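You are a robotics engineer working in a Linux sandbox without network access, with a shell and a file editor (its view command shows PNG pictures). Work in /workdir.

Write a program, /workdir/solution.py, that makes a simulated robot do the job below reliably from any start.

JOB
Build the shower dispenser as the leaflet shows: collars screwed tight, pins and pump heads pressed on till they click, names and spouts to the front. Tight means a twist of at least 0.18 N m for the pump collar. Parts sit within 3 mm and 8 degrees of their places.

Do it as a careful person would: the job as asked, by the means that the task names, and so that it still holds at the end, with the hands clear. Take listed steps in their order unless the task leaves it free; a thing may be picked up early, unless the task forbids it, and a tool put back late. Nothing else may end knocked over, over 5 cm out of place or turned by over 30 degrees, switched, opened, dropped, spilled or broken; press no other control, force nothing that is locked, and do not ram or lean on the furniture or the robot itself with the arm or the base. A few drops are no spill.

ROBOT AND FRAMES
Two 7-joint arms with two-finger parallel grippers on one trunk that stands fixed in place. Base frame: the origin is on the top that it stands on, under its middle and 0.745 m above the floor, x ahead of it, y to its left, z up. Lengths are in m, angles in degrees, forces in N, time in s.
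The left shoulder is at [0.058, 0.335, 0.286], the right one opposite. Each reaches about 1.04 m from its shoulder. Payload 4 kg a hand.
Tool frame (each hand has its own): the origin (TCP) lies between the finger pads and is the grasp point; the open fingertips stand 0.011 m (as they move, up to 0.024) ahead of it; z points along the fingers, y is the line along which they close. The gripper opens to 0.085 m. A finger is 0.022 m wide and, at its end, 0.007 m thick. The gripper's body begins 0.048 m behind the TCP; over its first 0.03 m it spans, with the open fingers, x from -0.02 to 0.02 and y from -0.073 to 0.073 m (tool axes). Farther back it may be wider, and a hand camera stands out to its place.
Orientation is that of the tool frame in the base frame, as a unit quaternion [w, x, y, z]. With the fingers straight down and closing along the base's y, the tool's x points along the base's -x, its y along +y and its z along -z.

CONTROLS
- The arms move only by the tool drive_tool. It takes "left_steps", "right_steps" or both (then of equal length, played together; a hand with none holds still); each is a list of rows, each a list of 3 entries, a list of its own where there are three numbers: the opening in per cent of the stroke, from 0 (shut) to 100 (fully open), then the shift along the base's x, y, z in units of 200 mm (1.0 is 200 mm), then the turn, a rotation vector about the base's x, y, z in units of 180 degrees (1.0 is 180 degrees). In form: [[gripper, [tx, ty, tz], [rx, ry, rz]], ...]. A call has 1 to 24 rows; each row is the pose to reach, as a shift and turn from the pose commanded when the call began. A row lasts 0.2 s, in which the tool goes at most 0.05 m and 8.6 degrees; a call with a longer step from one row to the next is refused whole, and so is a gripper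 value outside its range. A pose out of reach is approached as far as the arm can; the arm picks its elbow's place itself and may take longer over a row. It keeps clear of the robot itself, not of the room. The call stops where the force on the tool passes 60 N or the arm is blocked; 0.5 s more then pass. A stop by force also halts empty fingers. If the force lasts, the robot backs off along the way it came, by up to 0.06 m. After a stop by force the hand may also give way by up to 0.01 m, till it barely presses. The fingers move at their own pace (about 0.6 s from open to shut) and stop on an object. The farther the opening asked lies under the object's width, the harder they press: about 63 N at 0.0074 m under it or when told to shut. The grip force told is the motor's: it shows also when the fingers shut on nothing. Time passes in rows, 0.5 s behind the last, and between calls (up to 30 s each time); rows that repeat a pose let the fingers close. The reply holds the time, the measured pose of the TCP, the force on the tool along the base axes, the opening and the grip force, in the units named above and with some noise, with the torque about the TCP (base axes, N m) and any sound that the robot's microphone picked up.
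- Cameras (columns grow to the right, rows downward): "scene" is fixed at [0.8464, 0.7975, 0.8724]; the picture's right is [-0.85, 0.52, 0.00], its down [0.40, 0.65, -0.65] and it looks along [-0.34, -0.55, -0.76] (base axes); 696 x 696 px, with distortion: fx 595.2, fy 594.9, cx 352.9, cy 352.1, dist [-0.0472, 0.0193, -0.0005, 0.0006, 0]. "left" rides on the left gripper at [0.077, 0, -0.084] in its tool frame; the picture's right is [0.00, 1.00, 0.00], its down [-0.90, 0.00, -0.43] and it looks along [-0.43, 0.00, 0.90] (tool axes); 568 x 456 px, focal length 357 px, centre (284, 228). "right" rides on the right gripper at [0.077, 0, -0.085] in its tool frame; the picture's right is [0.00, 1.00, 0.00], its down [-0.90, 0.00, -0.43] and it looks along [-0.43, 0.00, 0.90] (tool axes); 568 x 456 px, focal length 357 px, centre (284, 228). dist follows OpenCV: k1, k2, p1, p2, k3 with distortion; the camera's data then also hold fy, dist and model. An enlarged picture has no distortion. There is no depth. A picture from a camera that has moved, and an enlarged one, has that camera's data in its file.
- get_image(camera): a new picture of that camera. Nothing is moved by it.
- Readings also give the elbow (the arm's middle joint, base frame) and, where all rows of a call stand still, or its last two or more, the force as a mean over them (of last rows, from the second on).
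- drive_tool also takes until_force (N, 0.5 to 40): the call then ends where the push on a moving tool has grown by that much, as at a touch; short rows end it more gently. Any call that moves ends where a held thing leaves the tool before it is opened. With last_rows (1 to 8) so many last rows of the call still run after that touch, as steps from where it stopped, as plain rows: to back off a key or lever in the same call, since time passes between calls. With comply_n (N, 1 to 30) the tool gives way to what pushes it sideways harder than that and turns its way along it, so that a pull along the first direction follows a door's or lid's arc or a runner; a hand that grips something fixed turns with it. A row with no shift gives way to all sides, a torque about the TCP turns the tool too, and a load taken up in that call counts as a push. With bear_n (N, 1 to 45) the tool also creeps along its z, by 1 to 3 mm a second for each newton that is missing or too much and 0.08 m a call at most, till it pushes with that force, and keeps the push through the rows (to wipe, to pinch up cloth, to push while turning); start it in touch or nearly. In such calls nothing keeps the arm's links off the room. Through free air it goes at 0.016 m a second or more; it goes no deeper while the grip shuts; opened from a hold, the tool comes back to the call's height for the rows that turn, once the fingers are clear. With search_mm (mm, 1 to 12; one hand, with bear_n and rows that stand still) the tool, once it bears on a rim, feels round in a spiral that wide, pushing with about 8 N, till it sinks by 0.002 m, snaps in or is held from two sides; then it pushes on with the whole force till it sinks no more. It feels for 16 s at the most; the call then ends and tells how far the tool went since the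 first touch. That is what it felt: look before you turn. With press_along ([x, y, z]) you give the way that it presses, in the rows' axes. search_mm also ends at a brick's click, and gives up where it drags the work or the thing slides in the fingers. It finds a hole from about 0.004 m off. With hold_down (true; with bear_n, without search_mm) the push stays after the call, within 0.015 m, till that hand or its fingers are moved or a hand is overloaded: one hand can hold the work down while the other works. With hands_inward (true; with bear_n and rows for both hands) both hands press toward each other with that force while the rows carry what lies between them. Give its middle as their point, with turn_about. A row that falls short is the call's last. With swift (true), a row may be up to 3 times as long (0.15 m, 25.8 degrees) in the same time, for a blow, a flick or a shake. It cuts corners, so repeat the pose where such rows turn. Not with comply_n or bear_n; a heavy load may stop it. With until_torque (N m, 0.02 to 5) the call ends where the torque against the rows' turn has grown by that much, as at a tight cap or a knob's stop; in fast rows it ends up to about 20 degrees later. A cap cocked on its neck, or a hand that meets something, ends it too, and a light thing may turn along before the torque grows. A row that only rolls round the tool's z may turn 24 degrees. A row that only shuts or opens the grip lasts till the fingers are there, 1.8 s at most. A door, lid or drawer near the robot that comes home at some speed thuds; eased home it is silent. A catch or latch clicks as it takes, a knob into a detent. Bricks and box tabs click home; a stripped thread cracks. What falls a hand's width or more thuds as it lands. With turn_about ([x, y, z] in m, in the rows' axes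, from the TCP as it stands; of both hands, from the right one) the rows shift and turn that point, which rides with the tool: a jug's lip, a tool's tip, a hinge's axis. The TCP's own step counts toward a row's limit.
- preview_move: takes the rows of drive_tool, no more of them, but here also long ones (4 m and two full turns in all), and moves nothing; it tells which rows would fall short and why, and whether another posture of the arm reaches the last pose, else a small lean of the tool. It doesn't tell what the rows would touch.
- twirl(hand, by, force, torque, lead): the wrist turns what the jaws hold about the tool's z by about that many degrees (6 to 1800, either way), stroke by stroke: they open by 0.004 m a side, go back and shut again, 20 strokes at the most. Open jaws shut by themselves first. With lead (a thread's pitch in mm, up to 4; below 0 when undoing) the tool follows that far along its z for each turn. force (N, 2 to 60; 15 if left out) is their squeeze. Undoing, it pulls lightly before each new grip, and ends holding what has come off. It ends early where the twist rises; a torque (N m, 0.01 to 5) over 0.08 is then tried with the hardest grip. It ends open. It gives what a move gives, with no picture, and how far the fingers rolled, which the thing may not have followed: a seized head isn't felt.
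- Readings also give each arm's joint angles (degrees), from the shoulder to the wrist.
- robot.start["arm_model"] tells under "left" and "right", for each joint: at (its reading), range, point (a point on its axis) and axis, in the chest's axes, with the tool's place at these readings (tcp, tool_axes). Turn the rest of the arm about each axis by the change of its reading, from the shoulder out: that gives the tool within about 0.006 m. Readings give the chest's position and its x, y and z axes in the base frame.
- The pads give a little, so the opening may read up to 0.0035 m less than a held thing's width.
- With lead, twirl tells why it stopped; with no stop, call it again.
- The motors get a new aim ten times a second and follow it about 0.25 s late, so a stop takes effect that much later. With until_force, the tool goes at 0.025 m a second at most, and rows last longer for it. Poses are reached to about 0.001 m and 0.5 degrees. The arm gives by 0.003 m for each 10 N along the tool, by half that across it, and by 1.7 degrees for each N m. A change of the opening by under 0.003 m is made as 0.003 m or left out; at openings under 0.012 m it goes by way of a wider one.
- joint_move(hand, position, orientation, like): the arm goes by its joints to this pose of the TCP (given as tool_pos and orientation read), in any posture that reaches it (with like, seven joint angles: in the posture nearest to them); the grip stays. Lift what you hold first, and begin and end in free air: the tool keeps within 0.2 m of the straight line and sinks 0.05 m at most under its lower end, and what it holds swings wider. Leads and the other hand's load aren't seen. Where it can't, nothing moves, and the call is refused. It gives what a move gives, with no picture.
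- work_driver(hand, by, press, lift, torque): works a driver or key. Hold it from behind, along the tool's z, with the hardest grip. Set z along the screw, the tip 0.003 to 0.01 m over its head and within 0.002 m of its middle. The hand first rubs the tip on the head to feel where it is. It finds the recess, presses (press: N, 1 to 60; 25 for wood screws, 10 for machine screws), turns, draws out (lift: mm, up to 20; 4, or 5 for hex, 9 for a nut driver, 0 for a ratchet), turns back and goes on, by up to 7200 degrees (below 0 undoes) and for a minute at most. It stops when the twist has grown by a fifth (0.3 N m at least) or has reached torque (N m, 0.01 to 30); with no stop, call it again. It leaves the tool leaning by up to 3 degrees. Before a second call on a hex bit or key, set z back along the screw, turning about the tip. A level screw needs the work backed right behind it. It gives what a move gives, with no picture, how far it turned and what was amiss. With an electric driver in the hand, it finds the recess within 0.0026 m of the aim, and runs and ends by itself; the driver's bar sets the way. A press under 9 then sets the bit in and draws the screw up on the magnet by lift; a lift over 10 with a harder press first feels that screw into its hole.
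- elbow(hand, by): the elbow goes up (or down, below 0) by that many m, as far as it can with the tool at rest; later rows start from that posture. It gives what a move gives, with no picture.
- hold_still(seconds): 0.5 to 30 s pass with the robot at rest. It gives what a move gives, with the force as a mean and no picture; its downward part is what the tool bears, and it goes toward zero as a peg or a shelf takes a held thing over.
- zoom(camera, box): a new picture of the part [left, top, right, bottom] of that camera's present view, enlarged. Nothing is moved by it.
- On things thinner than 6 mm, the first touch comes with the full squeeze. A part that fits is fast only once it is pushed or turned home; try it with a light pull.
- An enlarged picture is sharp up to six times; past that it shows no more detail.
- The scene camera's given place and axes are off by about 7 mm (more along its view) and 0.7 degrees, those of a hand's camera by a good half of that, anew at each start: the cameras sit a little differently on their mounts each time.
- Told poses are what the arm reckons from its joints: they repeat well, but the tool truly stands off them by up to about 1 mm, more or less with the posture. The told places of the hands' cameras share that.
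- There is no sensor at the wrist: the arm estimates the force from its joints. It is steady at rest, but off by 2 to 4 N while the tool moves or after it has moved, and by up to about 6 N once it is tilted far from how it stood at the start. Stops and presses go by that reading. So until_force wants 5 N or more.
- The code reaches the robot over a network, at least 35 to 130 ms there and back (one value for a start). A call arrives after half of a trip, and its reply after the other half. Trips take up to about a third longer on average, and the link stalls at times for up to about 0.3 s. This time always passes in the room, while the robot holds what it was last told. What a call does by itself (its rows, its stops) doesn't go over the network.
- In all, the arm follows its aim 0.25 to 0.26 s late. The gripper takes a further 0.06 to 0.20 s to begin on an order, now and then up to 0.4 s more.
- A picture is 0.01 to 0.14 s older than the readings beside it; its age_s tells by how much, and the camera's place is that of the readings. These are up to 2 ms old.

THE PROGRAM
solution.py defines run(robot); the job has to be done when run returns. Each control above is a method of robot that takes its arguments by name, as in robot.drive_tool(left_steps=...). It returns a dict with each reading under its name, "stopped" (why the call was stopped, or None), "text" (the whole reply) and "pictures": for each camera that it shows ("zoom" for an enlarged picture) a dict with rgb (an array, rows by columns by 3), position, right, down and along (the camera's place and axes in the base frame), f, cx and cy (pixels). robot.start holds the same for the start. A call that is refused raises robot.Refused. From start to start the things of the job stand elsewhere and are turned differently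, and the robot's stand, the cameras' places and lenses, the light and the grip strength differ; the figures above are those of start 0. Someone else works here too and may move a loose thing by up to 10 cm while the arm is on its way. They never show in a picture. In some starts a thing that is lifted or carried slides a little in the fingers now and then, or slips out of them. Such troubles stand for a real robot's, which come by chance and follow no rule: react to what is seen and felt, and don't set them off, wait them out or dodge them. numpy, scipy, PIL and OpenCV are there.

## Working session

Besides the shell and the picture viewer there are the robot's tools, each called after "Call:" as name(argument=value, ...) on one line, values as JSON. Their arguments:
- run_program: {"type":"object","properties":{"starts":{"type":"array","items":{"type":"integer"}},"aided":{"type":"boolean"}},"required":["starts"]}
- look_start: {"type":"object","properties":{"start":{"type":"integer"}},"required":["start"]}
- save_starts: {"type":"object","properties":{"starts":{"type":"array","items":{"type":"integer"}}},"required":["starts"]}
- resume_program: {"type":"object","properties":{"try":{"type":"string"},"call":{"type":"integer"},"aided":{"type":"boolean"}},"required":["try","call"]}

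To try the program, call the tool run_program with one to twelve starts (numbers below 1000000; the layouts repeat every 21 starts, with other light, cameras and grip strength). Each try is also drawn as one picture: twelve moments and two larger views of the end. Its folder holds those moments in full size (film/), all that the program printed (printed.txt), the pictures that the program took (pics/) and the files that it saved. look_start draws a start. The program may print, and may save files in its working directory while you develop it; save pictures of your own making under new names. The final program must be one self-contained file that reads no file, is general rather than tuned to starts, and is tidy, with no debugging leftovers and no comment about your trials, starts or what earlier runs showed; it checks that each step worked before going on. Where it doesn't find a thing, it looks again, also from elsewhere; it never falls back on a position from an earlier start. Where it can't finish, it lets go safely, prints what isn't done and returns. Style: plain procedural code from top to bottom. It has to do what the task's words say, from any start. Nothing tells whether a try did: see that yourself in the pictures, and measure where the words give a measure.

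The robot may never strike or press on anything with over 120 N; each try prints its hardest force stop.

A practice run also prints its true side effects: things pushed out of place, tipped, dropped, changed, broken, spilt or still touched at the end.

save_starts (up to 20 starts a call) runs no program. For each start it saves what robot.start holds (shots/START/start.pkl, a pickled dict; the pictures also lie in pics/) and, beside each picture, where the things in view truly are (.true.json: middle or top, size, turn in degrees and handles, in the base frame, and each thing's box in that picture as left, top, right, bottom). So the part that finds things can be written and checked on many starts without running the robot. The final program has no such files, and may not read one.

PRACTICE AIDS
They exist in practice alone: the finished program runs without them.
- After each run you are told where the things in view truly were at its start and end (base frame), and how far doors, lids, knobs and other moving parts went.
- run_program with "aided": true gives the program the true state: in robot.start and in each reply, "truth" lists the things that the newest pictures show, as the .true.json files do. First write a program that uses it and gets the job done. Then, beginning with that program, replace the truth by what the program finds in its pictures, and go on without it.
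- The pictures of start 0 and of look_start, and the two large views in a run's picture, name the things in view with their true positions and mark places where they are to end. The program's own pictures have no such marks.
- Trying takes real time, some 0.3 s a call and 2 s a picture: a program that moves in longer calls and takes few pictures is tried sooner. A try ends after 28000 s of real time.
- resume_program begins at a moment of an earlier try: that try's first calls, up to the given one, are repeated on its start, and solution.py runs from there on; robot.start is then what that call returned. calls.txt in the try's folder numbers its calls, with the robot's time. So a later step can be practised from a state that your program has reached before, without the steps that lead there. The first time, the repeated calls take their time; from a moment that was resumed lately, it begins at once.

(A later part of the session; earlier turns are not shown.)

```bash
cd /workdir; cat dev/p3_fit.py dev/p3b_search.py dev/p4_arm.py
```

```text
# ---------------------------------------------------------------- fitting shapes to pictures

EYES = {}


def as_view(picture, name):
    u, _, vt = np.linalg.svd(np.column_stack([picture['right'], picture['down'], picture['along']]))
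    rgb = np.asarray(picture['rgb'])
    return dict(name=name, told=frame(np.array(picture['position']) * 1000, u @ vt), f=picture['f'],
                centre=np.array([picture['cx'], picture['cy']]) - 0.5, rgb=rgb,
                soft=cv2.GaussianBlur(np.sqrt(rgb.astype(np.float32) + 12) * 20, (0, 0), 0.8), blockers=[], like={}, mat=False)


def camera(view):
    return view['told'] @ EYES.get(view['name'], np.eye(4))


def project(view, points):
    c = apply(inverse(camera(view)), points)
    return c[..., :2] / np.maximum(c[..., 2:], 1e-3) * view['f'] + view['centre']


def on_level(view, pixels, z):
    """Where the rays through these pixels meet the level z."""
    C = camera(view)
    flat = (np.asarray(pixels, float) - view['centre']) / view['f']
    rays = np.concatenate([flat, np.ones_like(flat[..., :1])], -1) @ C[:3, :3].T
    return C[:3, 3] + rays * (z - C[2, 3]) / np.minimum(rays[..., 2:], -1e-3)


def in_picture(view, pixels, border=2):
    h, w = view['rgb'].shape[:2]
    return (pixels[..., 0] > border) & (pixels[..., 0] < w - 1 - border) & (pixels[..., 1] > border) & (pixels[..., 1] < h - 1 - border)


def sample(image, pixels):
    flat = pixels.reshape(-1, 2).astype(np.float32)
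    flat = np.vstack([flat, np.zeros((-len(flat) % 1000, 2), np.float32)]).reshape(-1, 1000, 2)
    values = cv2.remap(image, flat, None, cv2.INTER_LINEAR, borderMode=cv2.BORDER_REPLICATE)
    return values.reshape((-1,) + image.shape[2:])[:pixels[..., 0].size].reshape(pixels.shape[:-1] + image.shape[2:])


def covered(view, points, others=()):
    """Which points the fingers or the other shapes hide in this view."""
    eye, out = camera(view)[:3, 3], np.zeros(len(points), bool)
    for solids, T in list(view['blockers']) + list(others):
        back = inverse(T)
        out |= hidden(solids, apply(back, eye), apply(back, points))
    return out


def seen_edges(body, eye, every=1):
    """The edge samples that a shape turns to the eye: points, tangents, outward ways and outline flags, in its own frame."""
    P, tangent, n1, n2, radius, side = (body[k][::every] for k in ('P', 'T', 'n1', 'n2', 'radius', 'side'))
    toward = unit(eye - P)
    across = unit(np.cross(tangent, toward))
    face1, face2 = (n1 * toward).sum(1) > 0, (n2 * toward).sum(1) > 0
    outline = (face1 != face2) | (side != 0)
    across *= np.where(side != 0, side, np.sign((across * (n1 + n2)).sum(1)) + 0.0)[:, None]
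    ok = (outline | (face1 & face2 & (radius < 0.9))) & (np.abs((tangent * toward).sum(1)) < 0.97)
    points = P + radius[:, None] * np.where(outline[:, None], across, unit(n1 + n2))
    ok[ok] = ~hidden(body['solids'], eye, points[ok])
    return points[ok], tangent[ok], across[ok], (outline & body['own'][::every])[ok], np.flatnonzero(ok)


def edge_points(view, body, T, others=()):
    """The visible edge samples of a shape at pose T: points, pixels, outward picture normals and outline flags."""
    local, tangent, across, outline, index = seen_edges(body, apply(inverse(T), camera(view)[:3, 3]))
    X = apply(T, local)
    pixels = project(view, X)
    ok = in_picture(view, pixels, 3)
    ok[ok] = ~covered(view, X[ok], others)
    X, pixels = X[ok], pixels[ok]
    along = project(view, X + 0.1 * tangent[ok] @ T[:3, :3].T) - pixels
    normal = unit(np.column_stack([-along[:, 1], along[:, 0]]))
    outward = ((project(view, X + 0.1 * across[ok] @ T[:3, :3].T) - pixels) * normal).sum(1)
    return X, pixels, normal * np.where(outward < 0, -1, 1)[:, None], outline[ok], index[ok]


def find_edges(view, pixels, normal, reach):
    """Offset along each normal of the likeliest edge within reach pixels, and its strength."""
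    steps = np.arange(-int(reach) - 3, int(reach) + 4)
    along = np.column_stack([-normal[:, 1], normal[:, 0]])
    line = pixels[:, None] + steps[:, None] * normal[:, None]
    profile = sum(sample(view['soft'], line + k * along[:, None]) for k in (-1.5, 0, 1.5)) / 3
    slope = np.linalg.norm(profile[:, 2:] - profile[:, :-2], axis=2) / 2
    left, middle, right = slope[:, :-2], slope[:, 1:-1], slope[:, 2:]
    offset = steps[2:-2] + 0.5 * (left - right) / np.minimum(left - 2 * middle + right, -1e-6)
    worth = np.where((middle > left) & (middle >= right), middle ** 0.7 * np.exp(-np.minimum((offset / reach) ** 2, 20)), 0)
    best, rows = worth.argmax(1), np.arange(len(pixels))
    found = worth[rows, best] > 0
    return np.where(found, offset[rows, best], 0), np.where(found, middle[rows, best], 0)


def edge_rows(view, body, T, reach, others=()):
    """For each visible edge sample: its point, the way that it would move, how far (mm), and a weight."""
    X, pixels, normal, _, index = edge_points(view, body, T, others)
    if len(X) == 0:
        return X, X, np.zeros(0), np.zeros(0), index
    C = camera(view)
    local = apply(inverse(C), X)
    scale = view['f'] / local[:, 2]
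    reach = max(reach * np.median(scale), 1.2)
    offset, strength = find_edges(view, pixels, normal, reach)
    way = np.column_stack([normal, -(normal * local[:, :2]).sum(1) / local[:, 2]]) @ C[:3, :3].T
    weight = np.clip((strength - 1.5) / 6, 0, 1) / (1 + (offset / (0.4 * reach)) ** 2) ** 2
    return X, way, offset / scale, weight, index


def fit(pairs, T, spread=(5, 5, 5, 5, 5, 5), reaches=(3, 2, 1.2, 0.7, 0.4, 0.3), others=(), axes=None, prior=None):
    """Move shapes together till their edges lie on the edges in the views that they are paired with.

    spread tells how far it may be from prior along and about the given axes (mm, degrees).
    Gives the pose, the share of its visible edges that were found, and their number.
    """
    prior = T if prior is None else prior
    basis = np.kron(np.eye(2), np.eye(3) if axes is None else axes[:3, :3])
    sigma = np.maximum(np.r_[spread[:3], np.radians(spread[3:])], 1e-6)
    share, count = 0.0, 0
    for reach in reaches:
        X, way, error, weight, _ = (np.concatenate(c) for c in zip(*[edge_rows(v, body, T, reach, others) for v, body in pairs]))
        count = len(X)
        if count < 8:
            return T, 0.0, count
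        J = np.column_stack([way, np.cross(X - T[:3, 3], way)]) @ basis
        off = np.r_[T[:3, 3] - prior[:3, 3], rotvec(T[:3, :3] @ prior[:3, :3].T)] @ basis
        w = weight / (0.35 + 0.5 * reach) ** 2
        step = np.linalg.solve(J.T @ (J * w[:, None]) + np.diag(sigma ** -2), J.T @ (w * error) - off / sigma ** 2)
        T = nudge(T, basis @ step)
        share = float(np.mean(np.minimum(weight * 2.5, 1)))
    return T, share, count


# ---------------------------------------------------------------- searching pictures

def ramp(value, low, high):
    return np.clip((value - low) / (high - low), 0, 1)


def likeness(view, colour):
    """For each pixel, how much it looks like the colour, from 0 to 1."""
    if colour not in view['like']:
        R, G, B = np.log(cv2.GaussianBlur(view['rgb'].astype(np.float32), (0, 0), 0.7) + 6).transpose(2, 0, 1)
        light, tint = (R + G + B) / 3, G - (R + B) / 2
        plain = 1 - ramp(np.maximum(np.abs(R - B - 0.1), 2 * np.abs(tint)), 0.35, 0.55)
        usual = np.percentile(light[::8, ::8][view['mat']] if np.mean(view['mat']) > 0.05 else light, 55)
        view['like'][colour] = dict(
            green=lambda: ramp(np.minimum(G - R, G - B), 0.14, 0.32),
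            blue=lambda: ramp(np.minimum(B - R - 0.1, B - G + 0.05), 0.1, 0.3),
            orange=lambda: ramp(np.minimum(R - G, G - B), 0.2, 0.42),
            wood=lambda: ramp(np.minimum(R - G + 0.05, G - B), 0.16, 0.28),
            red=lambda: ramp(np.minimum(R + B - 2 * G, R - G - 0.1), 0.15, 0.4),
            black=lambda: plain * ramp(usual - light, 0.15, 0.5),
            white=lambda: plain * ramp(light - usual, -0.1, 0.15),
            mat=lambda: plain * ramp(cv2.GaussianBlur(tint, (0, 0), 2) - np.median(tint), 0.02, 0.05),
            chrome=lambda: plain, paper=lambda: plain)[colour]().astype(np.float32)
    return view['like'][colour]


OUTLINED = ('green', 'blue', 'orange', 'wood', 'red', 'black', 'mat')


def evidence(view, colour, pixels):
    """Maps over a grid of pixels: for 16 outward ways of an outline, then for 8 ways of an inner edge."""
    spacing = np.linalg.norm(np.diff(pixels[len(pixels) // 2], axis=0), axis=1)[len(pixels) // 2]
    h, w = view['rgb'].shape[:2]
    lo = np.clip(pixels.reshape(-1, 2).min(0).astype(int) - 8, 0, [w - 2, h - 2])
    hi = np.clip(pixels.reshape(-1, 2).max(0).astype(int) + 8, lo + 2, [w, h])
    crop = np.dstack([view['soft'][lo[1]:hi[1], lo[0]:hi[0]], likeness(view, colour)[lo[1]:hi[1], lo[0]:hi[0]]])
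    flat = sample(cv2.GaussianBlur(crop, (0, 0), float(np.clip(0.4 * spacing, 0.1, 8))), pixels - lo)
    gx, gy = (cv2.Sobel(flat, cv2.CV_32F, 1 - k, k, scale=1 / 8) for k in (0, 1))
    xx, xy, yy = ((a[..., :3] * b[..., :3]).sum(2) for a, b in ((gx, gx), (gx, gy), (gy, gy)))
    maps = np.zeros((24,) + xx.shape, np.float32)
    for k in range(8):
        c, s = float(np.cos(k * np.pi / 8)), float(np.sin(k * np.pi / 8))
        power = np.maximum(c * c * xx + 2 * c * s * xy + s * s * yy, 0)
        edge = ramp(np.sqrt(power) - 1.3 * np.sqrt(np.maximum(xx + yy - power, 0)), 1, 9)
        maps[16 + k] = maps[k] = maps[8 + k] = edge
        if colour in OUTLINED:
            fall = -3.5 * (c * gx[..., 3] + s * gy[..., 3])
            maps[k], maps[8 + k] = (0.5 * edge + 0.5 * np.clip(sign * fall, 0, 1) for sign in (1, -1))
    maps = np.array([0.6 * cv2.blur(cv2.dilate(m, np.ones((3, 3))), (3, 3)) + 0.4 * m for m in maps])
    maps[:, ~in_picture(view, pixels)] = 0.15
    return maps, flat[..., 3]


def search(view, body, colour, pose, yaws, centre, radius, others=()):
    """The best place within radius of centre for a shape that lies as in pose and is turned by one of yaws: (score, pose)."""
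    size = float(np.linalg.norm(body['hi'] - body['lo']))
    step, eye = max(size / 55, 1.0), camera(view)[:3, 3]
    middle = apply(pose, body['core'])
    n = int((radius * 1.2 + 1.3 * np.linalg.norm(body['P'] - body['core'], axis=1).max()) / step) + 3
    x, y = np.meshgrid(centre[0] + step * np.arange(-n, n + 1), centre[1] + step * np.arange(-n, n + 1))
    places = np.stack([x, y, np.full(x.shape, middle[2])], -1)
    pixels = project(view, places)
    like = cv2.dilate(sample(likeness(view, colour), pixels) * in_picture(view, pixels), np.ones((9, 9)))
    free = (np.maximum(np.abs(x - centre[0]), np.abs(y - centre[1])) <= radius) & (like > 0.6) & in_picture(view, pixels)
    free[free] = ~covered(view, places[free], others)
    if not free.any():
        return 0.0, None
    maps, _ = evidence(view, colour, pixels)
    offsets = ((places[free, :2] - centre[:2]) / step).astype(np.float32)
    best = 0.0, None
    for yaw in yaws:
        T = shift(centre[0], centre[1], 0) @ turn('z', yaw) @ shift(-middle[0], -middle[1], 0) @ pose
        local, tangent, across, outline, _ = seen_edges(body, apply(inverse(T), eye), len(body['P']) // 330 + 1)
        X = apply(T, np.stack([local, local + 0.1 * tangent, local + 0.1 * across]))
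        stretch = (eye[2] - middle[2]) / np.maximum(eye[2] - X[..., 2:], 1)
        at, ahead, beside = eye[:2] + stretch * (X[..., :2] - eye[:2])
        normal = (ahead - at)[:, ::-1] * [-1, 1]
        normal *= np.sign(((beside - at) * normal).sum(1))[:, None]
        way = np.round(np.arctan2(normal[:, 1], normal[:, 0]) * 8 / np.pi).astype(np.int32) % 16
        cells = ((at - centre[:2]) / step + n + 0.5).astype(np.float32)[:, :, None] + stretch[0].astype(np.float32)[:, :, None] * offsets.T
        cells = np.clip(cells, 0, 2 * n).astype(np.int32)
        index = (np.where(outline, way, 16 + way % 8)[:, None] * (2 * n + 1) + cells[:, 1]) * (2 * n + 1) + cells[:, 0]
        weight = np.where(outline, 1.0, 0.6).astype(np.float32)
        score = weight @ maps.take(index) / max(weight.sum(), 1)
        if score.max() > best[0]:
            best = float(score.max()), shift(*offsets[score.argmax()] * step, 0) @ T
    return best


def agreement(view, body, colour, T, others=()):
    """How well a shape at T agrees with a view, from 0 to 1, and what share of its edges the view shows."""
    X, pixels, normal, outline, _ = edge_points(view, body, T, others)
    eye = camera(view)[:3, 3]
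    shown = len(X) / max(len(seen_edges(body, apply(inverse(T), eye))[0]), 1)
    if len(X) < 10:
        return 0.0, shown
    scale = view['f'] / np.median(np.linalg.norm(X - eye, axis=1))
    along = normal[:, ::-1] * [-1, 1]

    def slope(at, way):
        return np.linalg.norm(sum(sample(view['soft'], at + way + k * along) - sample(view['soft'], at - way + k * along) for k in (-1, 1)), axis=1) / 4

    slack = max(0.4 * scale, 0.7)
    spots = [pixels + k * slack * normal for k in (-1, -0.5, 0, 0.5, 1)]
    edge = ramp(np.max([slope(at, normal) - 1.3 * slope(at, along) for at in spots], 0), 1, 5)
    score = np.average(edge, weights=np.where(outline, 1, 0.5))
    if colour in OUTLINED and outline.any():
        inside, outside = (sample(likeness(view, colour), pixels[outline] + k * max(1.2 * scale, 1.8) * normal[outline]).mean() for k in SIDES)
        score *= ramp(inside, 0.05, 0.45) * (1 - 0.5 * ramp(outside - inside, -0.3, 0))
    return float(score), shown
# ---------------------------------------------------------------- the arms

HANDS = ('left', 'right')
SWIVELS = np.arange(-60, 61, 12)
STATE = {}
ARMS = {}


def command(name, **arguments):
    reply = getattr(STATE['robot'], name)(**arguments)
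    if 'time_s' in reply:
        STATE.update(reply=reply, steady=name == 'hold_still')
    return reply


def tool(hand):
    w, x, y, z = STATE['reply'][hand + '_orientation']
    return frame(np.array(STATE['reply'][hand + '_tool_pos']) * 1000, Rotation.from_quat([x, y, z, w]).as_matrix())


def joints(hand):
    return np.array(STATE['reply'][hand + '_joint angles'], float)


def width(hand):
    return STATE['reply'][hand + '_gripper_width'] * 1000


def forward(hand, q):
    """Tool frames, joint points and joint axes for rows of joint angles."""
    arm, q = ARMS[hand], np.atleast_2d(q)
    R, p = np.tile(np.eye(3), (len(q), 1, 1)), np.zeros((len(q), 3))
    points, axes = [], []
    for point, axis, change in zip(arm['point'], arm['axis'], np.radians(q - arm['at']).T):
        points.append(R @ point + p)
        axes.append(R @ axis)
        K = np.cross(np.eye(3), axis)
        R = R @ (np.eye(3) + np.sin(change)[:, None, None] * K + (1 - np.cos(change))[:, None, None] * (K @ K))
        p = points[-1] - R @ point
    T = np.tile(np.eye(4), (len(q), 1, 1))
    T[:, :3, :3], T[:, :3, 3] = R, p
    return T @ arm['tool'], np.stack(points, 1), np.stack(axes, 1)


def read_arms(start):
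    """Take over the arms' models, and the lengths and senses that they have when stretched upright."""
    chest = frame(np.array(start['chest position']) * 1000, np.array(start['chest axes']).T)
    for hand in HANDS:
        model = start['arm_model'][hand]
        rot = Rotation.from_matrix(np.array(model['tool_axes']).T).as_matrix()
        arm = ARMS[hand] = dict(at=np.array(model['at']), range=np.array(model['range']), axis=unit(np.array(model['axis']) @ chest[:3, :3].T),
                                point=apply(chest, np.array(model['point']) * 1000), tool=chest @ frame(np.array(model['tcp']) * 1000, rot))
        T, points, axes = (a[0] for a in forward(hand, np.zeros(7)))
        arm.update(shoulder=np.r_[points[0, :2], points[1, 2]], lengths=np.diff([points[1, 2], points[3, 2], points[5, 2], T[2, 3]]),
                   sense=np.sign(axes[np.arange(7), [2, 1, 2, 1, 2, 1, 2]]), upright=T[:3, :3], aim=tool(hand), opening=STROKE)


def settle(hand, q, T, rounds=3):
    """The joint angles nearest to the rows of q that put the tool at T."""
    for _ in range(rounds):
        now, points, axes = forward(hand, q)
        spin = Rotation.from_matrix(T[:3, :3] @ now[:, :3, :3].transpose(0, 2, 1)).as_rotvec()
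        error = np.concatenate([T[:3, 3] - now[:, :3, 3], spin * 300], 1)
        J = np.concatenate([np.cross(axes, now[:, None, :3, 3] - points), axes * 300], 2)
        q = q + np.degrees(J @ np.linalg.solve(J.transpose(0, 2, 1) @ J + 25 * np.eye(6), error[..., None]))[..., 0]
    return q


def room(hand, q):
    """How far the nearest joint is from its limit."""
    limits = ARMS[hand]['range']
    return np.minimum(q - limits[:, 0], limits[:, 1] - q).min(-1)


def zyz(R):
    first = np.arctan2(R[:, 1, 2], R[:, 0, 2])
    middle = np.arccos(np.clip(R[:, 2, 2], -1, 1))
    both = np.arctan2(R[:, 1, 0] - R[:, 0, 1], R[:, 0, 0] + R[:, 1, 1])
    angles = np.degrees(np.column_stack([first, middle, both - first]))
    return angles, angles * [1, -1, 1] + [180, 0, 180]


def postures(hand, T):
    """Elbow-up joint angles that reach T, with a cost for each, the cheapest first."""
    arm = ARMS[hand]
    upper, lower, last = arm['lengths']
    reach = T[:3, 3] - last * T[:3, 2] - arm['shoulder']
    far, along = np.linalg.norm(reach), unit(reach)
    if not upper - lower + 50 < far < upper + lower - 8:
        return np.zeros((0, 7)), np.zeros(0)
    side = unit(np.cross([0, 0, 1], along))
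    swivel = np.radians(SWIVELS)[:, None]
    out = np.cos(swivel) * np.cross(along, side) + np.sin(swivel) * side
    lift = np.arccos((upper ** 2 + far ** 2 - lower ** 2) / (2 * upper * far))
    bend = 180 - np.degrees(np.arccos((upper ** 2 + lower ** 2 - far ** 2) / (2 * upper * lower)))
    z, y = np.cos(lift) * along + np.sin(lift) * out, np.cross(out, along)
    R = np.stack([np.cross(y, z), y, z], 2)
    wrists = zyz((R @ turn('y', bend)[:3, :3]).transpose(0, 2, 1) @ T[:3, :3] @ arm['upright'].T)
    q = np.vstack([np.column_stack([s, np.full(len(s), bend), w]) for s in zyz(R) for w in wrists])
    q, swivel = wrap(q * arm['sense']), np.tile(SWIVELS, 4)
    ok = (room(hand, q) > 0) & (np.abs(q[:, 2]) < 110)
    if not ok.any():
        return np.zeros((0, 7)), np.zeros(0)
    q, swivel = settle(hand, q[ok], T), swivel[ok]
    spare = room(hand, q)
    cost = (swivel / 40) ** 2 + (np.maximum(35 - spare, 0) / 18) ** 2 + (np.maximum(25 - np.abs(q[:, 5]), 0) / 12) ** 2 + (q[:, 4] / 150) ** 2
    order = [i for i in np.argsort(cost) if spare[i] > 4]
    return q[order], cost[order]
```

```bash
cd /workdir; cat dev/p5_move.py dev/p6_look.py dev/x0.py dev/x1.py dev/build.py
```

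```text
# ---------------------------------------------------------------- what stands where

FIXED = {}
PARTS = []
CLOUDS = {}
TABLE = [box(-1500, 1500, -1500, 1500, -100, 0)], np.eye(4)


def standing(*skip):
    """Solids and poses of all that is known to stand on the table, but for the given parts and their holders."""
    rest_of_kit = [p for p in PARTS if not any(p is s for s in skip)]
    return (list(FIXED.values()) + [(p['body']['solids'], p['pose']) for p in rest_of_kit if p['pose'] is not None]
            + [p['holder'] for p in rest_of_kit if p['holder']])


def support(point):
    """The height of the mat or the table under a point."""
    if 'mat' in FIXED and depth_in(MAT['solids'][0], apply(inverse(FIXED['mat'][1]), point) * [1, 1, 0] - [0, 0, 1]) > 0:
        return MAT_TOP
    return 0.0


def arm_points(hand, q):
    """Points along the upper arm, the forearm and the wrist for rows of joint angles."""
    T, points, _ = forward(hand, q)
    knots = [points[:, 1], points[:, 3], points[:, 5], T[:, :3, 3] - 200 * T[:, :3, 2]]
    spans = (np.linspace(0.35, 1, 7), np.linspace(0.1, 1, 8), np.linspace(0.3, 1, 3))
    return np.concatenate([a + k * (b - a) for a, b, span in zip(knots, knots[1:], spans) for k in span])


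def arm_solids(hand):
    links = [box(x - 45, x + 45, y - 45, y + 45, z - 45, z + 45) for x, y, z in arm_points(hand, joints(hand))]
    return [(links, np.eye(4)), (HAND + fingers(width(hand)), tool(hand))]


def obstacles(hand, part=None):
    """All that the hand has to keep clear of while it holds or grips the part."""
    columns = [rod(50, 0, 330, *arm['shoulder'][:2]) for arm in ARMS.values()]
    own_holder = [part['holder']] if part and part['holder'] else []
    return standing(part) + own_holder + [TABLE, (TRUNK, np.eye(4)), (columns, np.eye(4))] + arm_solids(HANDS[hand == 'left'])


def hand_cloud(opening):
    """Points on the gripper in the tool frame, each with the room that it needs."""
    key = round(opening * 2) / 2
    if key not in CLOUDS:
        solids = fingers(key)
        tips = [s for s in solids if s['hi'][2] > fingertip(key) - 10]
        groups = (skin(tips, 3.5), 0), (skin([s for s in solids if s['hi'][2] < fingertip(key) - 10], 8), 2), (skin(HAND, 12), 6)
        CLOUDS[key] = np.vstack([np.column_stack([points, np.full(len(points), need)]) for points, need in groups])
    return CLOUDS[key]


def clearance(cloud, world, enough=25.0):
    """The least room between points, each with its need, and the solids of the world; enough at the most."""
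    least = enough
    for solids, T in world:
        solids = [s for s in solids if not s['cut']]
        bounds = dict(round=False, lo=np.min([s['lo'] for s in solids], 0), hi=np.max([s['hi'] for s in solids], 0))
        top = apply(T, list(itertools.product(*zip(bounds['lo'], bounds['hi']))))[:, 2].max()
        near = cloud[cloud[:, 2] - cloud[:, 3] < top + least]
        local = apply(inverse(T), near[:, :3])
        close = -depth_in(bounds, local) - near[:, 3] < least
        if close.any():
            least = min(least, *((-depth_in(s, local[close]) - near[close, 3]).min() for s in solids))
    return float(least)


def placed(cloud, poses):
    return np.vstack([np.column_stack([apply(T, cloud[:, :3]), cloud[:, 3]]) for T in poses])


def arm_cloud(hand, q):
    points = arm_points(hand, q)
    return np.column_stack([points, np.full(len(points), 60)])


# ---------------------------------------------------------------- moving

def drive(hand, poses, **options):
    """Lead the tool through the poses, one a row. Gives why it was stopped, or None."""
    arm = ARMS[hand]
    for first in range(0, len(poses), 24):
        aim, chunk = arm['aim'], poses[first:first + 24]
        rows = [[float(np.clip(arm['opening'] / STROKE * 100, 0, 100)), ((T[:3, 3] - aim[:3, 3]) / 200).tolist(),
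                 (rotvec(T[:3, :3] @ aim[:3, :3].T) / np.pi).tolist()] for T in chunk]
        stopped = command('drive_tool', **{hand + '_steps': rows}, **options)['stopped']
        arm['aim'] = tool(hand) if stopped else chunk[-1]
        if stopped:
            return stopped
    return None


def glide(hand, T, pace=35.0, **options):
    """Go straight to T, by pace mm a row."""
    start = ARMS[hand]['aim']
    far, turned = gap(start, T)
    count = int(max(far / pace, turned / 7)) + 1
    return drive(hand, [between(start, T, (k + 1) / count) for k in range(count)], **options)


def set_opening(hand, opening):
    ARMS[hand]['opening'] = float(np.clip(opening, 0, STROKE))
    drive(hand, [ARMS[hand]['aim']])


def swing(hand, q, halvings=2):
    """Go by the joints to the posture q, in halves where the whole way is refused. Gives why it was stopped, or None."""
    T = forward(hand, q)[0][0]
    x, y, z, w = Rotation.from_matrix(T[:3, :3]).as_quat()
    try:
        stopped = command('joint_move', hand=hand, position=(T[:3, 3] / 1000).tolist(), orientation=[w, x, y, z], like=q.tolist())['stopped']
    except STATE['robot'].Refused:
        if not halvings:
            return 'refused'
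        return swing(hand, (q + joints(hand)) / 2, halvings - 1) or swing(hand, q, halvings - 1)
    ARMS[hand]['aim'] = tool(hand) if stopped else T
    return stopped


def lifted(hand, q, level):
    """The posture like q with the tool at the level, drawn in toward the shoulder as far as its reach asks."""
    arm, T = ARMS[hand], forward(hand, q)[0][0]
    if level < T[2, 3] + 1:
        return q
    goal = raised(T, level - T[2, 3])
    wrist = goal[:3, 3] - arm['lengths'][2] * goal[:3, 2] - arm['shoulder']
    spare = np.sqrt(max((arm['lengths'][:2].sum() - 10) ** 2 - wrist[2] ** 2, 0)) - np.linalg.norm(wrist[:2])
    goal[:2, 3] += min(spare, 0) * unit(wrist[:2])
    for share in (0.33, 0.67, 1):
        q = settle(hand, np.atleast_2d(q), between(T, goal, share), 2)[0]
    return q


def way_room(hand, a, b, cloud, world):
    """The least room on the way by the joints from posture a to posture b."""
    path = a + np.linspace(0, 1, int(np.abs(b - a).max() / 3) + 4)[:, None] * (b - a)
    if room(hand, path).min() < 1:
        return -100.0
    least = clearance(arm_cloud(hand, path), world)
    return least if least < 0 else min(least, clearance(placed(cloud, forward(hand, path)[0]), world))


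def travel(hand, T, part=None):
    """Bring the tool to T over all that is known, with the part that it holds. Tells whether it got there."""
    world, here, start = obstacles(hand, part), tool(hand), joints(hand)
    cloud = hand_cloud(width(hand))[::3]
    if part:
        points = apply(part['grip'], skin(part['body']['solids'], 8))
        cloud = np.vstack([cloud, np.column_stack([points, np.zeros(len(points))])])
    far, turned = gap(here, T)
    if far < 90 and turned < 25:
        end = settle(hand, start[None], T)[0]
        if room(hand, end) > 8 and way_room(hand, start, end, cloud, world) > (2 if far < 25 else 6):
            return not glide(hand, T)
    options, costs = postures(hand, T)
    options = options[np.argsort(costs + np.abs(options - start).max(1) / 150)]
    options = [q for q in options[:12] if clearance(arm_cloud(hand, q), world) > 0][:4]
    best, route = 2.0, None
    for level, end in itertools.product((0, 110, 145) * bool(part) + (180, 220, 270, 330, 400, 480), options):
        a, b = lifted(hand, start, level), lifted(hand, end, level)
        least = way_room(hand, a, b, cloud, world)
        if least > best and min(way_room(hand, start, a, cloud, world), way_room(hand, b, end, cloud, world)) > -6:
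            best, route = least, (a, b)
            if least > 16:
                break
    if route is None:
        return False
    if route[0] is not start and glide(hand, forward(hand, route[0])[0][0]):
        return False
    if swing(hand, route[1]):
        return False
    return not (gap(ARMS[hand]['aim'], T)[0] > 0.5 and glide(hand, T))


def park(hand):
    """Take an arm up and aside, out of the other arm's way and of the scene camera's view."""
    shoulder = ARMS[hand]['shoulder']
    T = shift(shoulder[0], shoulder[1], 430) @ turn('z', 70 * np.sign(shoulder[1])) @ shift(340, 0, 0) @ turn('z', 180) @ DOWN
    return gap(tool(hand), T)[0] < 5 or travel(hand, T)
# ---------------------------------------------------------------- looking

LENSES = {}
SURE, LIKELY = 0.72, 0.55


def lens(name):
    """A camera's whole view as the camera stands now, without a new picture."""
    return dict(LENSES[name], told=tool(name) @ MOUNT) if name in HANDS else LENSES[name]


def snap(name, points=None):
    """A new picture without distortion: the part of the view round the points, or all of it."""
    if not STATE['steady']:
        command('hold_still', seconds=0.5)
    whole = lens(name)
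    size = np.array(whole['rgb'].shape[1::-1], float)
    middle, half = size / 2, size / 2
    if points is not None:
        pixels = np.clip(project(whole, points), 0, size)
        half = size / 2 * np.clip((np.ptp(pixels, axis=0) / size).max() + 0.04, 1 / 6, 1)
        middle = np.clip((pixels.min(0) + pixels.max(0)) / 2, half, size - half)
    corners = np.r_[middle - half, middle + half].round().astype(int).tolist()
    view = as_view(command('zoom', camera=name, box=corners)['pictures']['zoom'], name)
    if name in HANDS:
        view['tool'] = frame(tool(name)[:3, 3], view['told'][:3, :3] @ MOUNT[:3, :3].T)
        view.update(told=view['tool'] @ MOUNT, blockers=[(fingers(width(name)), view['tool'])])
    else:
        view['blockers'] = arm_solids('left') + arm_solids('right') + [(TRUNK, np.eye(4))]
    if 'mat' in FIXED:
        h, w = view['rgb'].shape[:2]
        ground = on_level(view, np.stack(np.meshgrid(np.arange(0, w, 8), np.arange(0, h, 8)), -1), MAT_TOP - 1)
        view['mat'] = depth_in(MAT['solids'][0], apply(inverse(FIXED['mat'][1]), ground)) > 0
    return view


def around(body, T, margin=6):
    """The corners of a box round a shape."""
    return apply(T, list(itertools.product(*zip(body['lo'] - margin, body['hi'] + margin))))


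def correct_eye(view, seen, true):
    """Set a camera's mount right by a thing that it saw at one pose and that truly has another."""
    EYES[view['name']] = inverse(view['told']) @ true @ inverse(seen) @ camera(view)


def calibrate(hand):
    """Find how a hand's camera sits, from where it sees the finger pads at three openings."""
    pairs = []
    for opening in (30, 58, STROKE):
        set_opening(hand, opening)
        shown = pads(width(hand))
        view = snap(hand, around(shown, tool(hand), 5))
        pairs.append((dict(view, blockers=[]), pads(width(hand))))
    T = view['tool']
    starts = sorted(itertools.product((-5, 0, 5), repeat=3), key=np.linalg.norm)
    trials = [fit(pairs[1:], nudge(T, np.r_[camera(view)[:3, :3] @ d, 0, 0, 0]), (6, 6, 6, 0.5, 0.5, 0.5), (3, 2, 1.5, 1, 0.6, 0.4), prior=T)
              for d in starts]
    seen, share, _ = fit(pairs, max(trials, key=lambda t: t[1])[0], (8, 8, 8, 1, 1, 1), (1, 0.7, 0.5, 0.4, 0.3, 0.3, 0.3), prior=T)
    correct_eye(view, seen, T)
    return share > 0.55


def viewpoints(hand, point, distance, leans=(20, 0, 35)):
    """Tool poses from which the hand's camera looks at a point, the easiest to reach first."""
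    world, found = obstacles(hand), []
    for lean, yaw in itertools.product(leans, range(0, 360, 30)):
        T = shift(*point) @ turn('z', yaw) @ DOWN @ turn('y', lean) @ inverse(MOUNT @ shift(0, 0, distance))
        q, cost = postures(hand, T)
        if len(q) and clearance(np.vstack([placed(hand_cloud(STROKE)[::3], [T]), arm_cloud(hand, q[0])]), world) > 15:
            if not covered(dict(name=hand, told=T @ MOUNT, blockers=[]), np.array([point]) + [0, 0, 30], [FIXED['leaflet']])[0]:
                found.append((cost[0] + np.abs(q[0] - joints(hand)).max() / 100 + leans.index(lean) * 0.7, T))
    return [T for _, T in sorted(found, key=lambda f: f[0])]


def look_from(point, distance, skip=0, leans=(20, 0, 35)):
    """Bring a hand's camera over a point, passing over the easiest views if told to. Gives the hand, or None."""
    for hand in sorted(HANDS, key=lambda h: abs(np.linalg.norm(ARMS[h]['shoulder'][:2] - point[:2]) - 450) - 150 * (h == STATE['busy'])):
        poses = viewpoints(hand, point, distance, leans)
        for T in (poses[skip:] + poses[:skip])[:3]:
            if use(hand) and travel(hand, T):
                return hand
    return None


def use(hand):
    """Make a hand the working one, and park the other."""
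    STATE['busy'] = hand
    return park(HANDS[hand == 'left'])


def set_base(T):
    WORK[:] = T
    FIXED['base'] = BASE['solids'] + STOPS, T


WORK = np.eye(4)


def find_workplace():
    """Find the mat, the dispenser's base and the leaflet, and set the scene camera right by the base."""
    view = snap('scene')
    score, mat = search(view, MAT, 'mat', shift(0, 0, MAT_TOP), range(0, 180, 3), np.array([400.0, 0]), 550)
    if score < 0.5:
        return False
    mat = fit([(view, MAT)], mat, (30, 30, 0, 0, 0, 5), (15, 10, 6, 4, 3))[0]
    near = snap('scene', around(MAT, mat, 0) * [0.6, 0.6, 1] + apply(mat, MAT['core']) * [0.4, 0.4, 0])
    tries = []
    for way in (mat, mat @ shift(*MAT['core']) @ turn('z', 180) @ shift(*-MAT['core'])):
        T = search(near, BASE, 'paper', shift(0, 0, MAT_TOP), heading(way[:, 0]) + np.arange(-12, 13, 4), apply(way, BASE['core']), 60)[1]
        if T is not None:
            T = fit([(near, BASE)], T, (9, 9, 0, 0, 0, 3), (4, 3, 2, 2, 1.5, 1))[0]
            tries.append((agreement(near, BASE, 'paper', T)[0], way, T))
    score, mat, seen = max(tries, key=lambda t: t[0], default=(0, None, None))
    if score < LIKELY:
        return False
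    close = snap('scene', around(BASE, seen))
    seen = fit([(close, BASE)], seen, (9, 9, 20, 1, 1, 2), (2, 2, 1.5, 1.2, 1, 0.7, 0.5, 0.5))[0]
    set_base(seen)
    FIXED['mat'] = MAT['solids'], mat
    if not find_leaflet(view):
        return False
    for attempt in range(3):
        hand = look_from(apply(WORK, BASE['core']), 300, 3 * attempt)
        if hand:
            above = snap(hand, around(BASE, WORK, 25))
            T = search(above, BASE, 'paper', shift(0, 0, MAT_TOP), heading(WORK[:, 0]) + np.arange(-4, 5, 2), apply(WORK, BASE['core']), 45)[1]
            if T is not None:
                T = fit([(above, BASE)], T, (9, 9, 2, 0.1, 0.1, 3), (4, 3, 2, 1.5, 1, 0.7, 0.5, 0.4))[0]
                if agreement(above, BASE, 'paper', T)[0] > LIKELY:
                    break
    else:
        return False
    set_base(shift(T[0, 3], T[1, 3], MAT_TOP) @ turn('z', heading(T[:, 0])))
    correct_eye(close, seen, WORK)
    mat = shift(*(WORK @ inverse(seen) @ mat)[:2, 3], MAT_TOP) @ turn('z', heading(WORK[:, 0]))
    FIXED['mat'] = MAT['solids'], fit([(view, MAT)], mat, (20, 20, 0, 0, 0, 3), (12, 8, 5, 3, 2))[0]
    return find_leaflet(view)


def find_leaflet(view):
    FIXED.pop('leaflet', None)
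    score, T = search(view, LEAFLET, 'paper', LEANING, heading(WORK[:, 0]) + np.arange(-24, 25, 2), apply(WORK, [-200, 0, 0]), 140)
    if score < 0.5:
        return False
    FIXED['leaflet'] = [box(-14, 3, -214, 214, -5, 302)], fit([(view, LEAFLET)], T, (20, 20, 0, 0, 0, 5), (10, 7, 5, 4, 3))[0]
    return True


def refine(view, part, way, T, reach=3.0):
    """Fit a part that lies in the given way to a view: its pose, how well it agrees, and how much of it shows."""
    others, lean = standing(part), 4 if part['turns'] == 0 and abs(T[2, 2]) < 0.9 else 0.2
    T = fit([(view, way['body'])], T, (5, 5, 0.4, lean, lean, 8), reach * np.array([1, 0.8, 0.6, 0.4, 0.25]).clip(0.4 / reach), others)[0]
    return (T, *agreement(view, way['body'], part['colour'], T, others))


def put_down(part, way, T):
    """Note that a part lies at T."""
    part.update(pose=T, rest=way)
    if way['holder']:
        part['holder'] = way['holder'], T


def seek(part, view, centre, radius):
    """Search a view for a part within radius of centre, and make sure of it in an enlarged picture."""
    others, eye, best = standing(part), camera(view)[:3, 3], (LIKELY, None, None)
    size = np.linalg.norm(part['body']['hi'] - part['body']['lo'])
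    for way in part['rests']:
        upright = abs(way['pose'][2, 2]) > 0.99
        yaws = [0] if upright and part['turns'] == 0 else np.arange(0, 360 / (part['turns'] if upright else 1), 7.5)
        count = int(radius / max(0.6 * size, 45)) + 1
        steps = radius * (2 * np.arange(count) + 1 - count) / count
        tiles = [centre[:2] + d for d in itertools.product(steps, repeat=2)]
        hits = [search(view, way['body'], part['colour'], raised(way['pose'], 8), yaws, c, radius / count, others) for c in tiles
                if in_picture(view, project(view, np.r_[c, 30]), -view['f'] * 1.5 * radius / count / eye[2])]
        for score, T in sorted(hits, key=lambda h: -h[0])[:3]:
            if score < 0.42:
                break
            core = apply(T, part['core'])
            T = shift(*(eye - core) * (support(core) - 8) / (eye[2] - core[2])) @ T
            T, score, shown = refine(view, part, way, T, max(size / 40, 2))
            if score > 0.35 and shown > 0.4:
                close = snap(view['name'], around(way['body'], T))
                T, score, shown = refine(close, part, way, T, 2)
                points = apply(T, skin(part['body']['solids'], 6))
                if score > best[0] and shown > 0.4 and clearance(np.column_stack([points, np.zeros(len(points))]), others) > -4:
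                    best = score, way, T
                if best[0] > SURE:
                    break
        if best[0] > SURE:
            break
    if best[1] is not None:
        put_down(part, best[1], best[2])
    return best[1] is not None


def scene_views():
    """Overlapping enlarged views of the mat and the table round it, each with its middle."""
    for y in (0, -300, 300):
        middle = apply(WORK, [40, y, 0])
        yield snap('scene', middle + np.array(list(itertools.product((-190, 190), repeat=2))) @ WORK[:3, :2].T), middle


def survey(parts):
    """Look for the parts with the scene camera, the big ones first."""
    if park('left') and park('right'):
        view = snap('scene', apply(WORK, list(itertools.product((-250, 220), (-560, 420), (0,)))))
        for part in sorted(parts, key=lambda p: -np.prod(p['body']['hi'] - p['body']['lo']) * (1 + 9 * (p['kind'] == 'bottle'))):
            seek(part, view, apply(WORK, [0, -60, 0]), 540)
import pickle as _pk,time as _tm,sys as _sys,traceback as _tb
np.set_printoptions(precision=2,suppress=True,linewidth=170)
_LOG=open('log.txt','w');_N=dict(calls=0,pic=0,depth=0)
def six(T): return np.r_[T[:3,3],Rotation.from_matrix(T[:3,:3]).as_euler('xyz',degrees=True)]
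def log(*a): print('%4d %6.1f'%(_N['calls'],STATE['reply']['time_s']),' '*_N['depth'],*a,file=_LOG,flush=True)
def _s(v):
    if isinstance(v,dict): return v.get('name') or ('{'+','.join('%s:%s'%(k,_s(x)) for k,x in v.items() if k not in('body','holder','solids'))+'}' if 'P' not in v else 'body')
    if isinstance(v,np.ndarray) and v.shape==(4,4): return 'W'+str(six(inverse(WORK)@v).round(1))
    if isinstance(v,(tuple,list)): return '('+','.join(_s(x) for x in v[:6])+')'
    if isinstance(v,float): return '%.2f'%v
    return str(v)
def _trace(name):
    f=globals()[name]
    def g(*a,**k):
        t=_tm.process_time();_N['depth']+=1
        try: r=f(*a,**k)
        finally: _N['depth']-=1
        log(name,' '.join(_s(x) for x in a),'->',_s(r),'cpu%.1f'%(_tm.process_time()-t));return r
    globals()[name]=g
_command=command
def command(name,**k):
    _N['calls']+=1
    try: r=_command(name,**k)
    except STATE['robot'].Refused as e: log('REFUSED',name,e);raise
    extra={a:b for a,b in r.items() if not a.startswith(('left_','right_','chest')) and a not in('text','pictures','time_s','truth') and b}
    if extra and name!='zoom': log('##',name,extra,[r[h+'_ft_force'] for h in HANDS if h==STATE['busy']])
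    return r
_snap=snap
def snap(*a):
    v=_snap(*a);_N['pic']+=1;v['id']=_N['pic']
    _pk.dump(dict(view={k:x for k,x in v.items() if k not in('soft','rgb','like')},jpg=cv2.imencode('.jpg',v['rgb'],[1,96,cv2.IMWRITE_JPEG_SAMPLING_FACTOR,cv2.IMWRITE_JPEG_SAMPLING_FACTOR_444])[1],call=_N['calls'],state=_state(),reply={k:x for k,x in STATE['reply'].items() if k!='pictures'}),open('v%03d.pkl'%v['id'],'wb'))
    log('snap',v['name'],'#%d'%v['id'],'f%.0f'%v['f']);return v
def _state():
    return dict(EYES=dict(EYES),FIXED=dict(FIXED),WORK=WORK.copy(),ARMS={h:dict(a) for h,a in ARMS.items()},busy=STATE['busy'],parts=[dict({k:x for k,x in p.items() if k not in KINDS[p['kind']] and k!='rest'},rest=None if p['rest'] is None else [i for i,w in enumerate(p['rests']) if w is p['rest']]) for p in PARTS])
def _parts():
    for p in PARTS: log(p['name'],_s(p['pose']),[i for i,w in enumerate(p['rests']) if w is p['rest']],p['done'])
for _n in 'calibrate travel swing look_from find_workplace find_leaflet refine seek survey'.split(): _trace(_n)
def run(robot):
    STATE.update(robot=robot,reply=robot.start,steady=False,busy='left');read_arms(robot.start)
    LENSES.update({n:as_view(p,n) for n,p in robot.start['pictures'].items()});PARTS[:]=kit()
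    for h in HANDS: glide(h,raised(tool(h),430-tool(h)[2,3]))
    for h in HANDS: park(h)
    for h in HANDS: calibrate(h);log(six(EYES[h]))
    if find_workplace():
        log(six(WORK),six(EYES['scene']),_s(FIXED['mat'][1]),_s(FIXED['leaflet'][1]))
        survey(PARTS);_parts();snap('scene')
        for y in(-260,0,260):
            h=look_from(apply(WORK,[60,y,0]),400)
            if h: snap(h)
    print('cpu',_tm.process_time())
"""build.py [extra files]: parts p0..p8 plus p9 (or the given files) -> solution.py"""
import sys,glob
fs=sorted(glob.glob('/workdir/dev/p[0-8]*.py'))+(sys.argv[1:] or glob.glob('/workdir/dev/p9*.py'))
open('/workdir/solution.py','w').write('\n\n\n'.join(open(f).read().strip('\n') for f in fs)+'\n')
```

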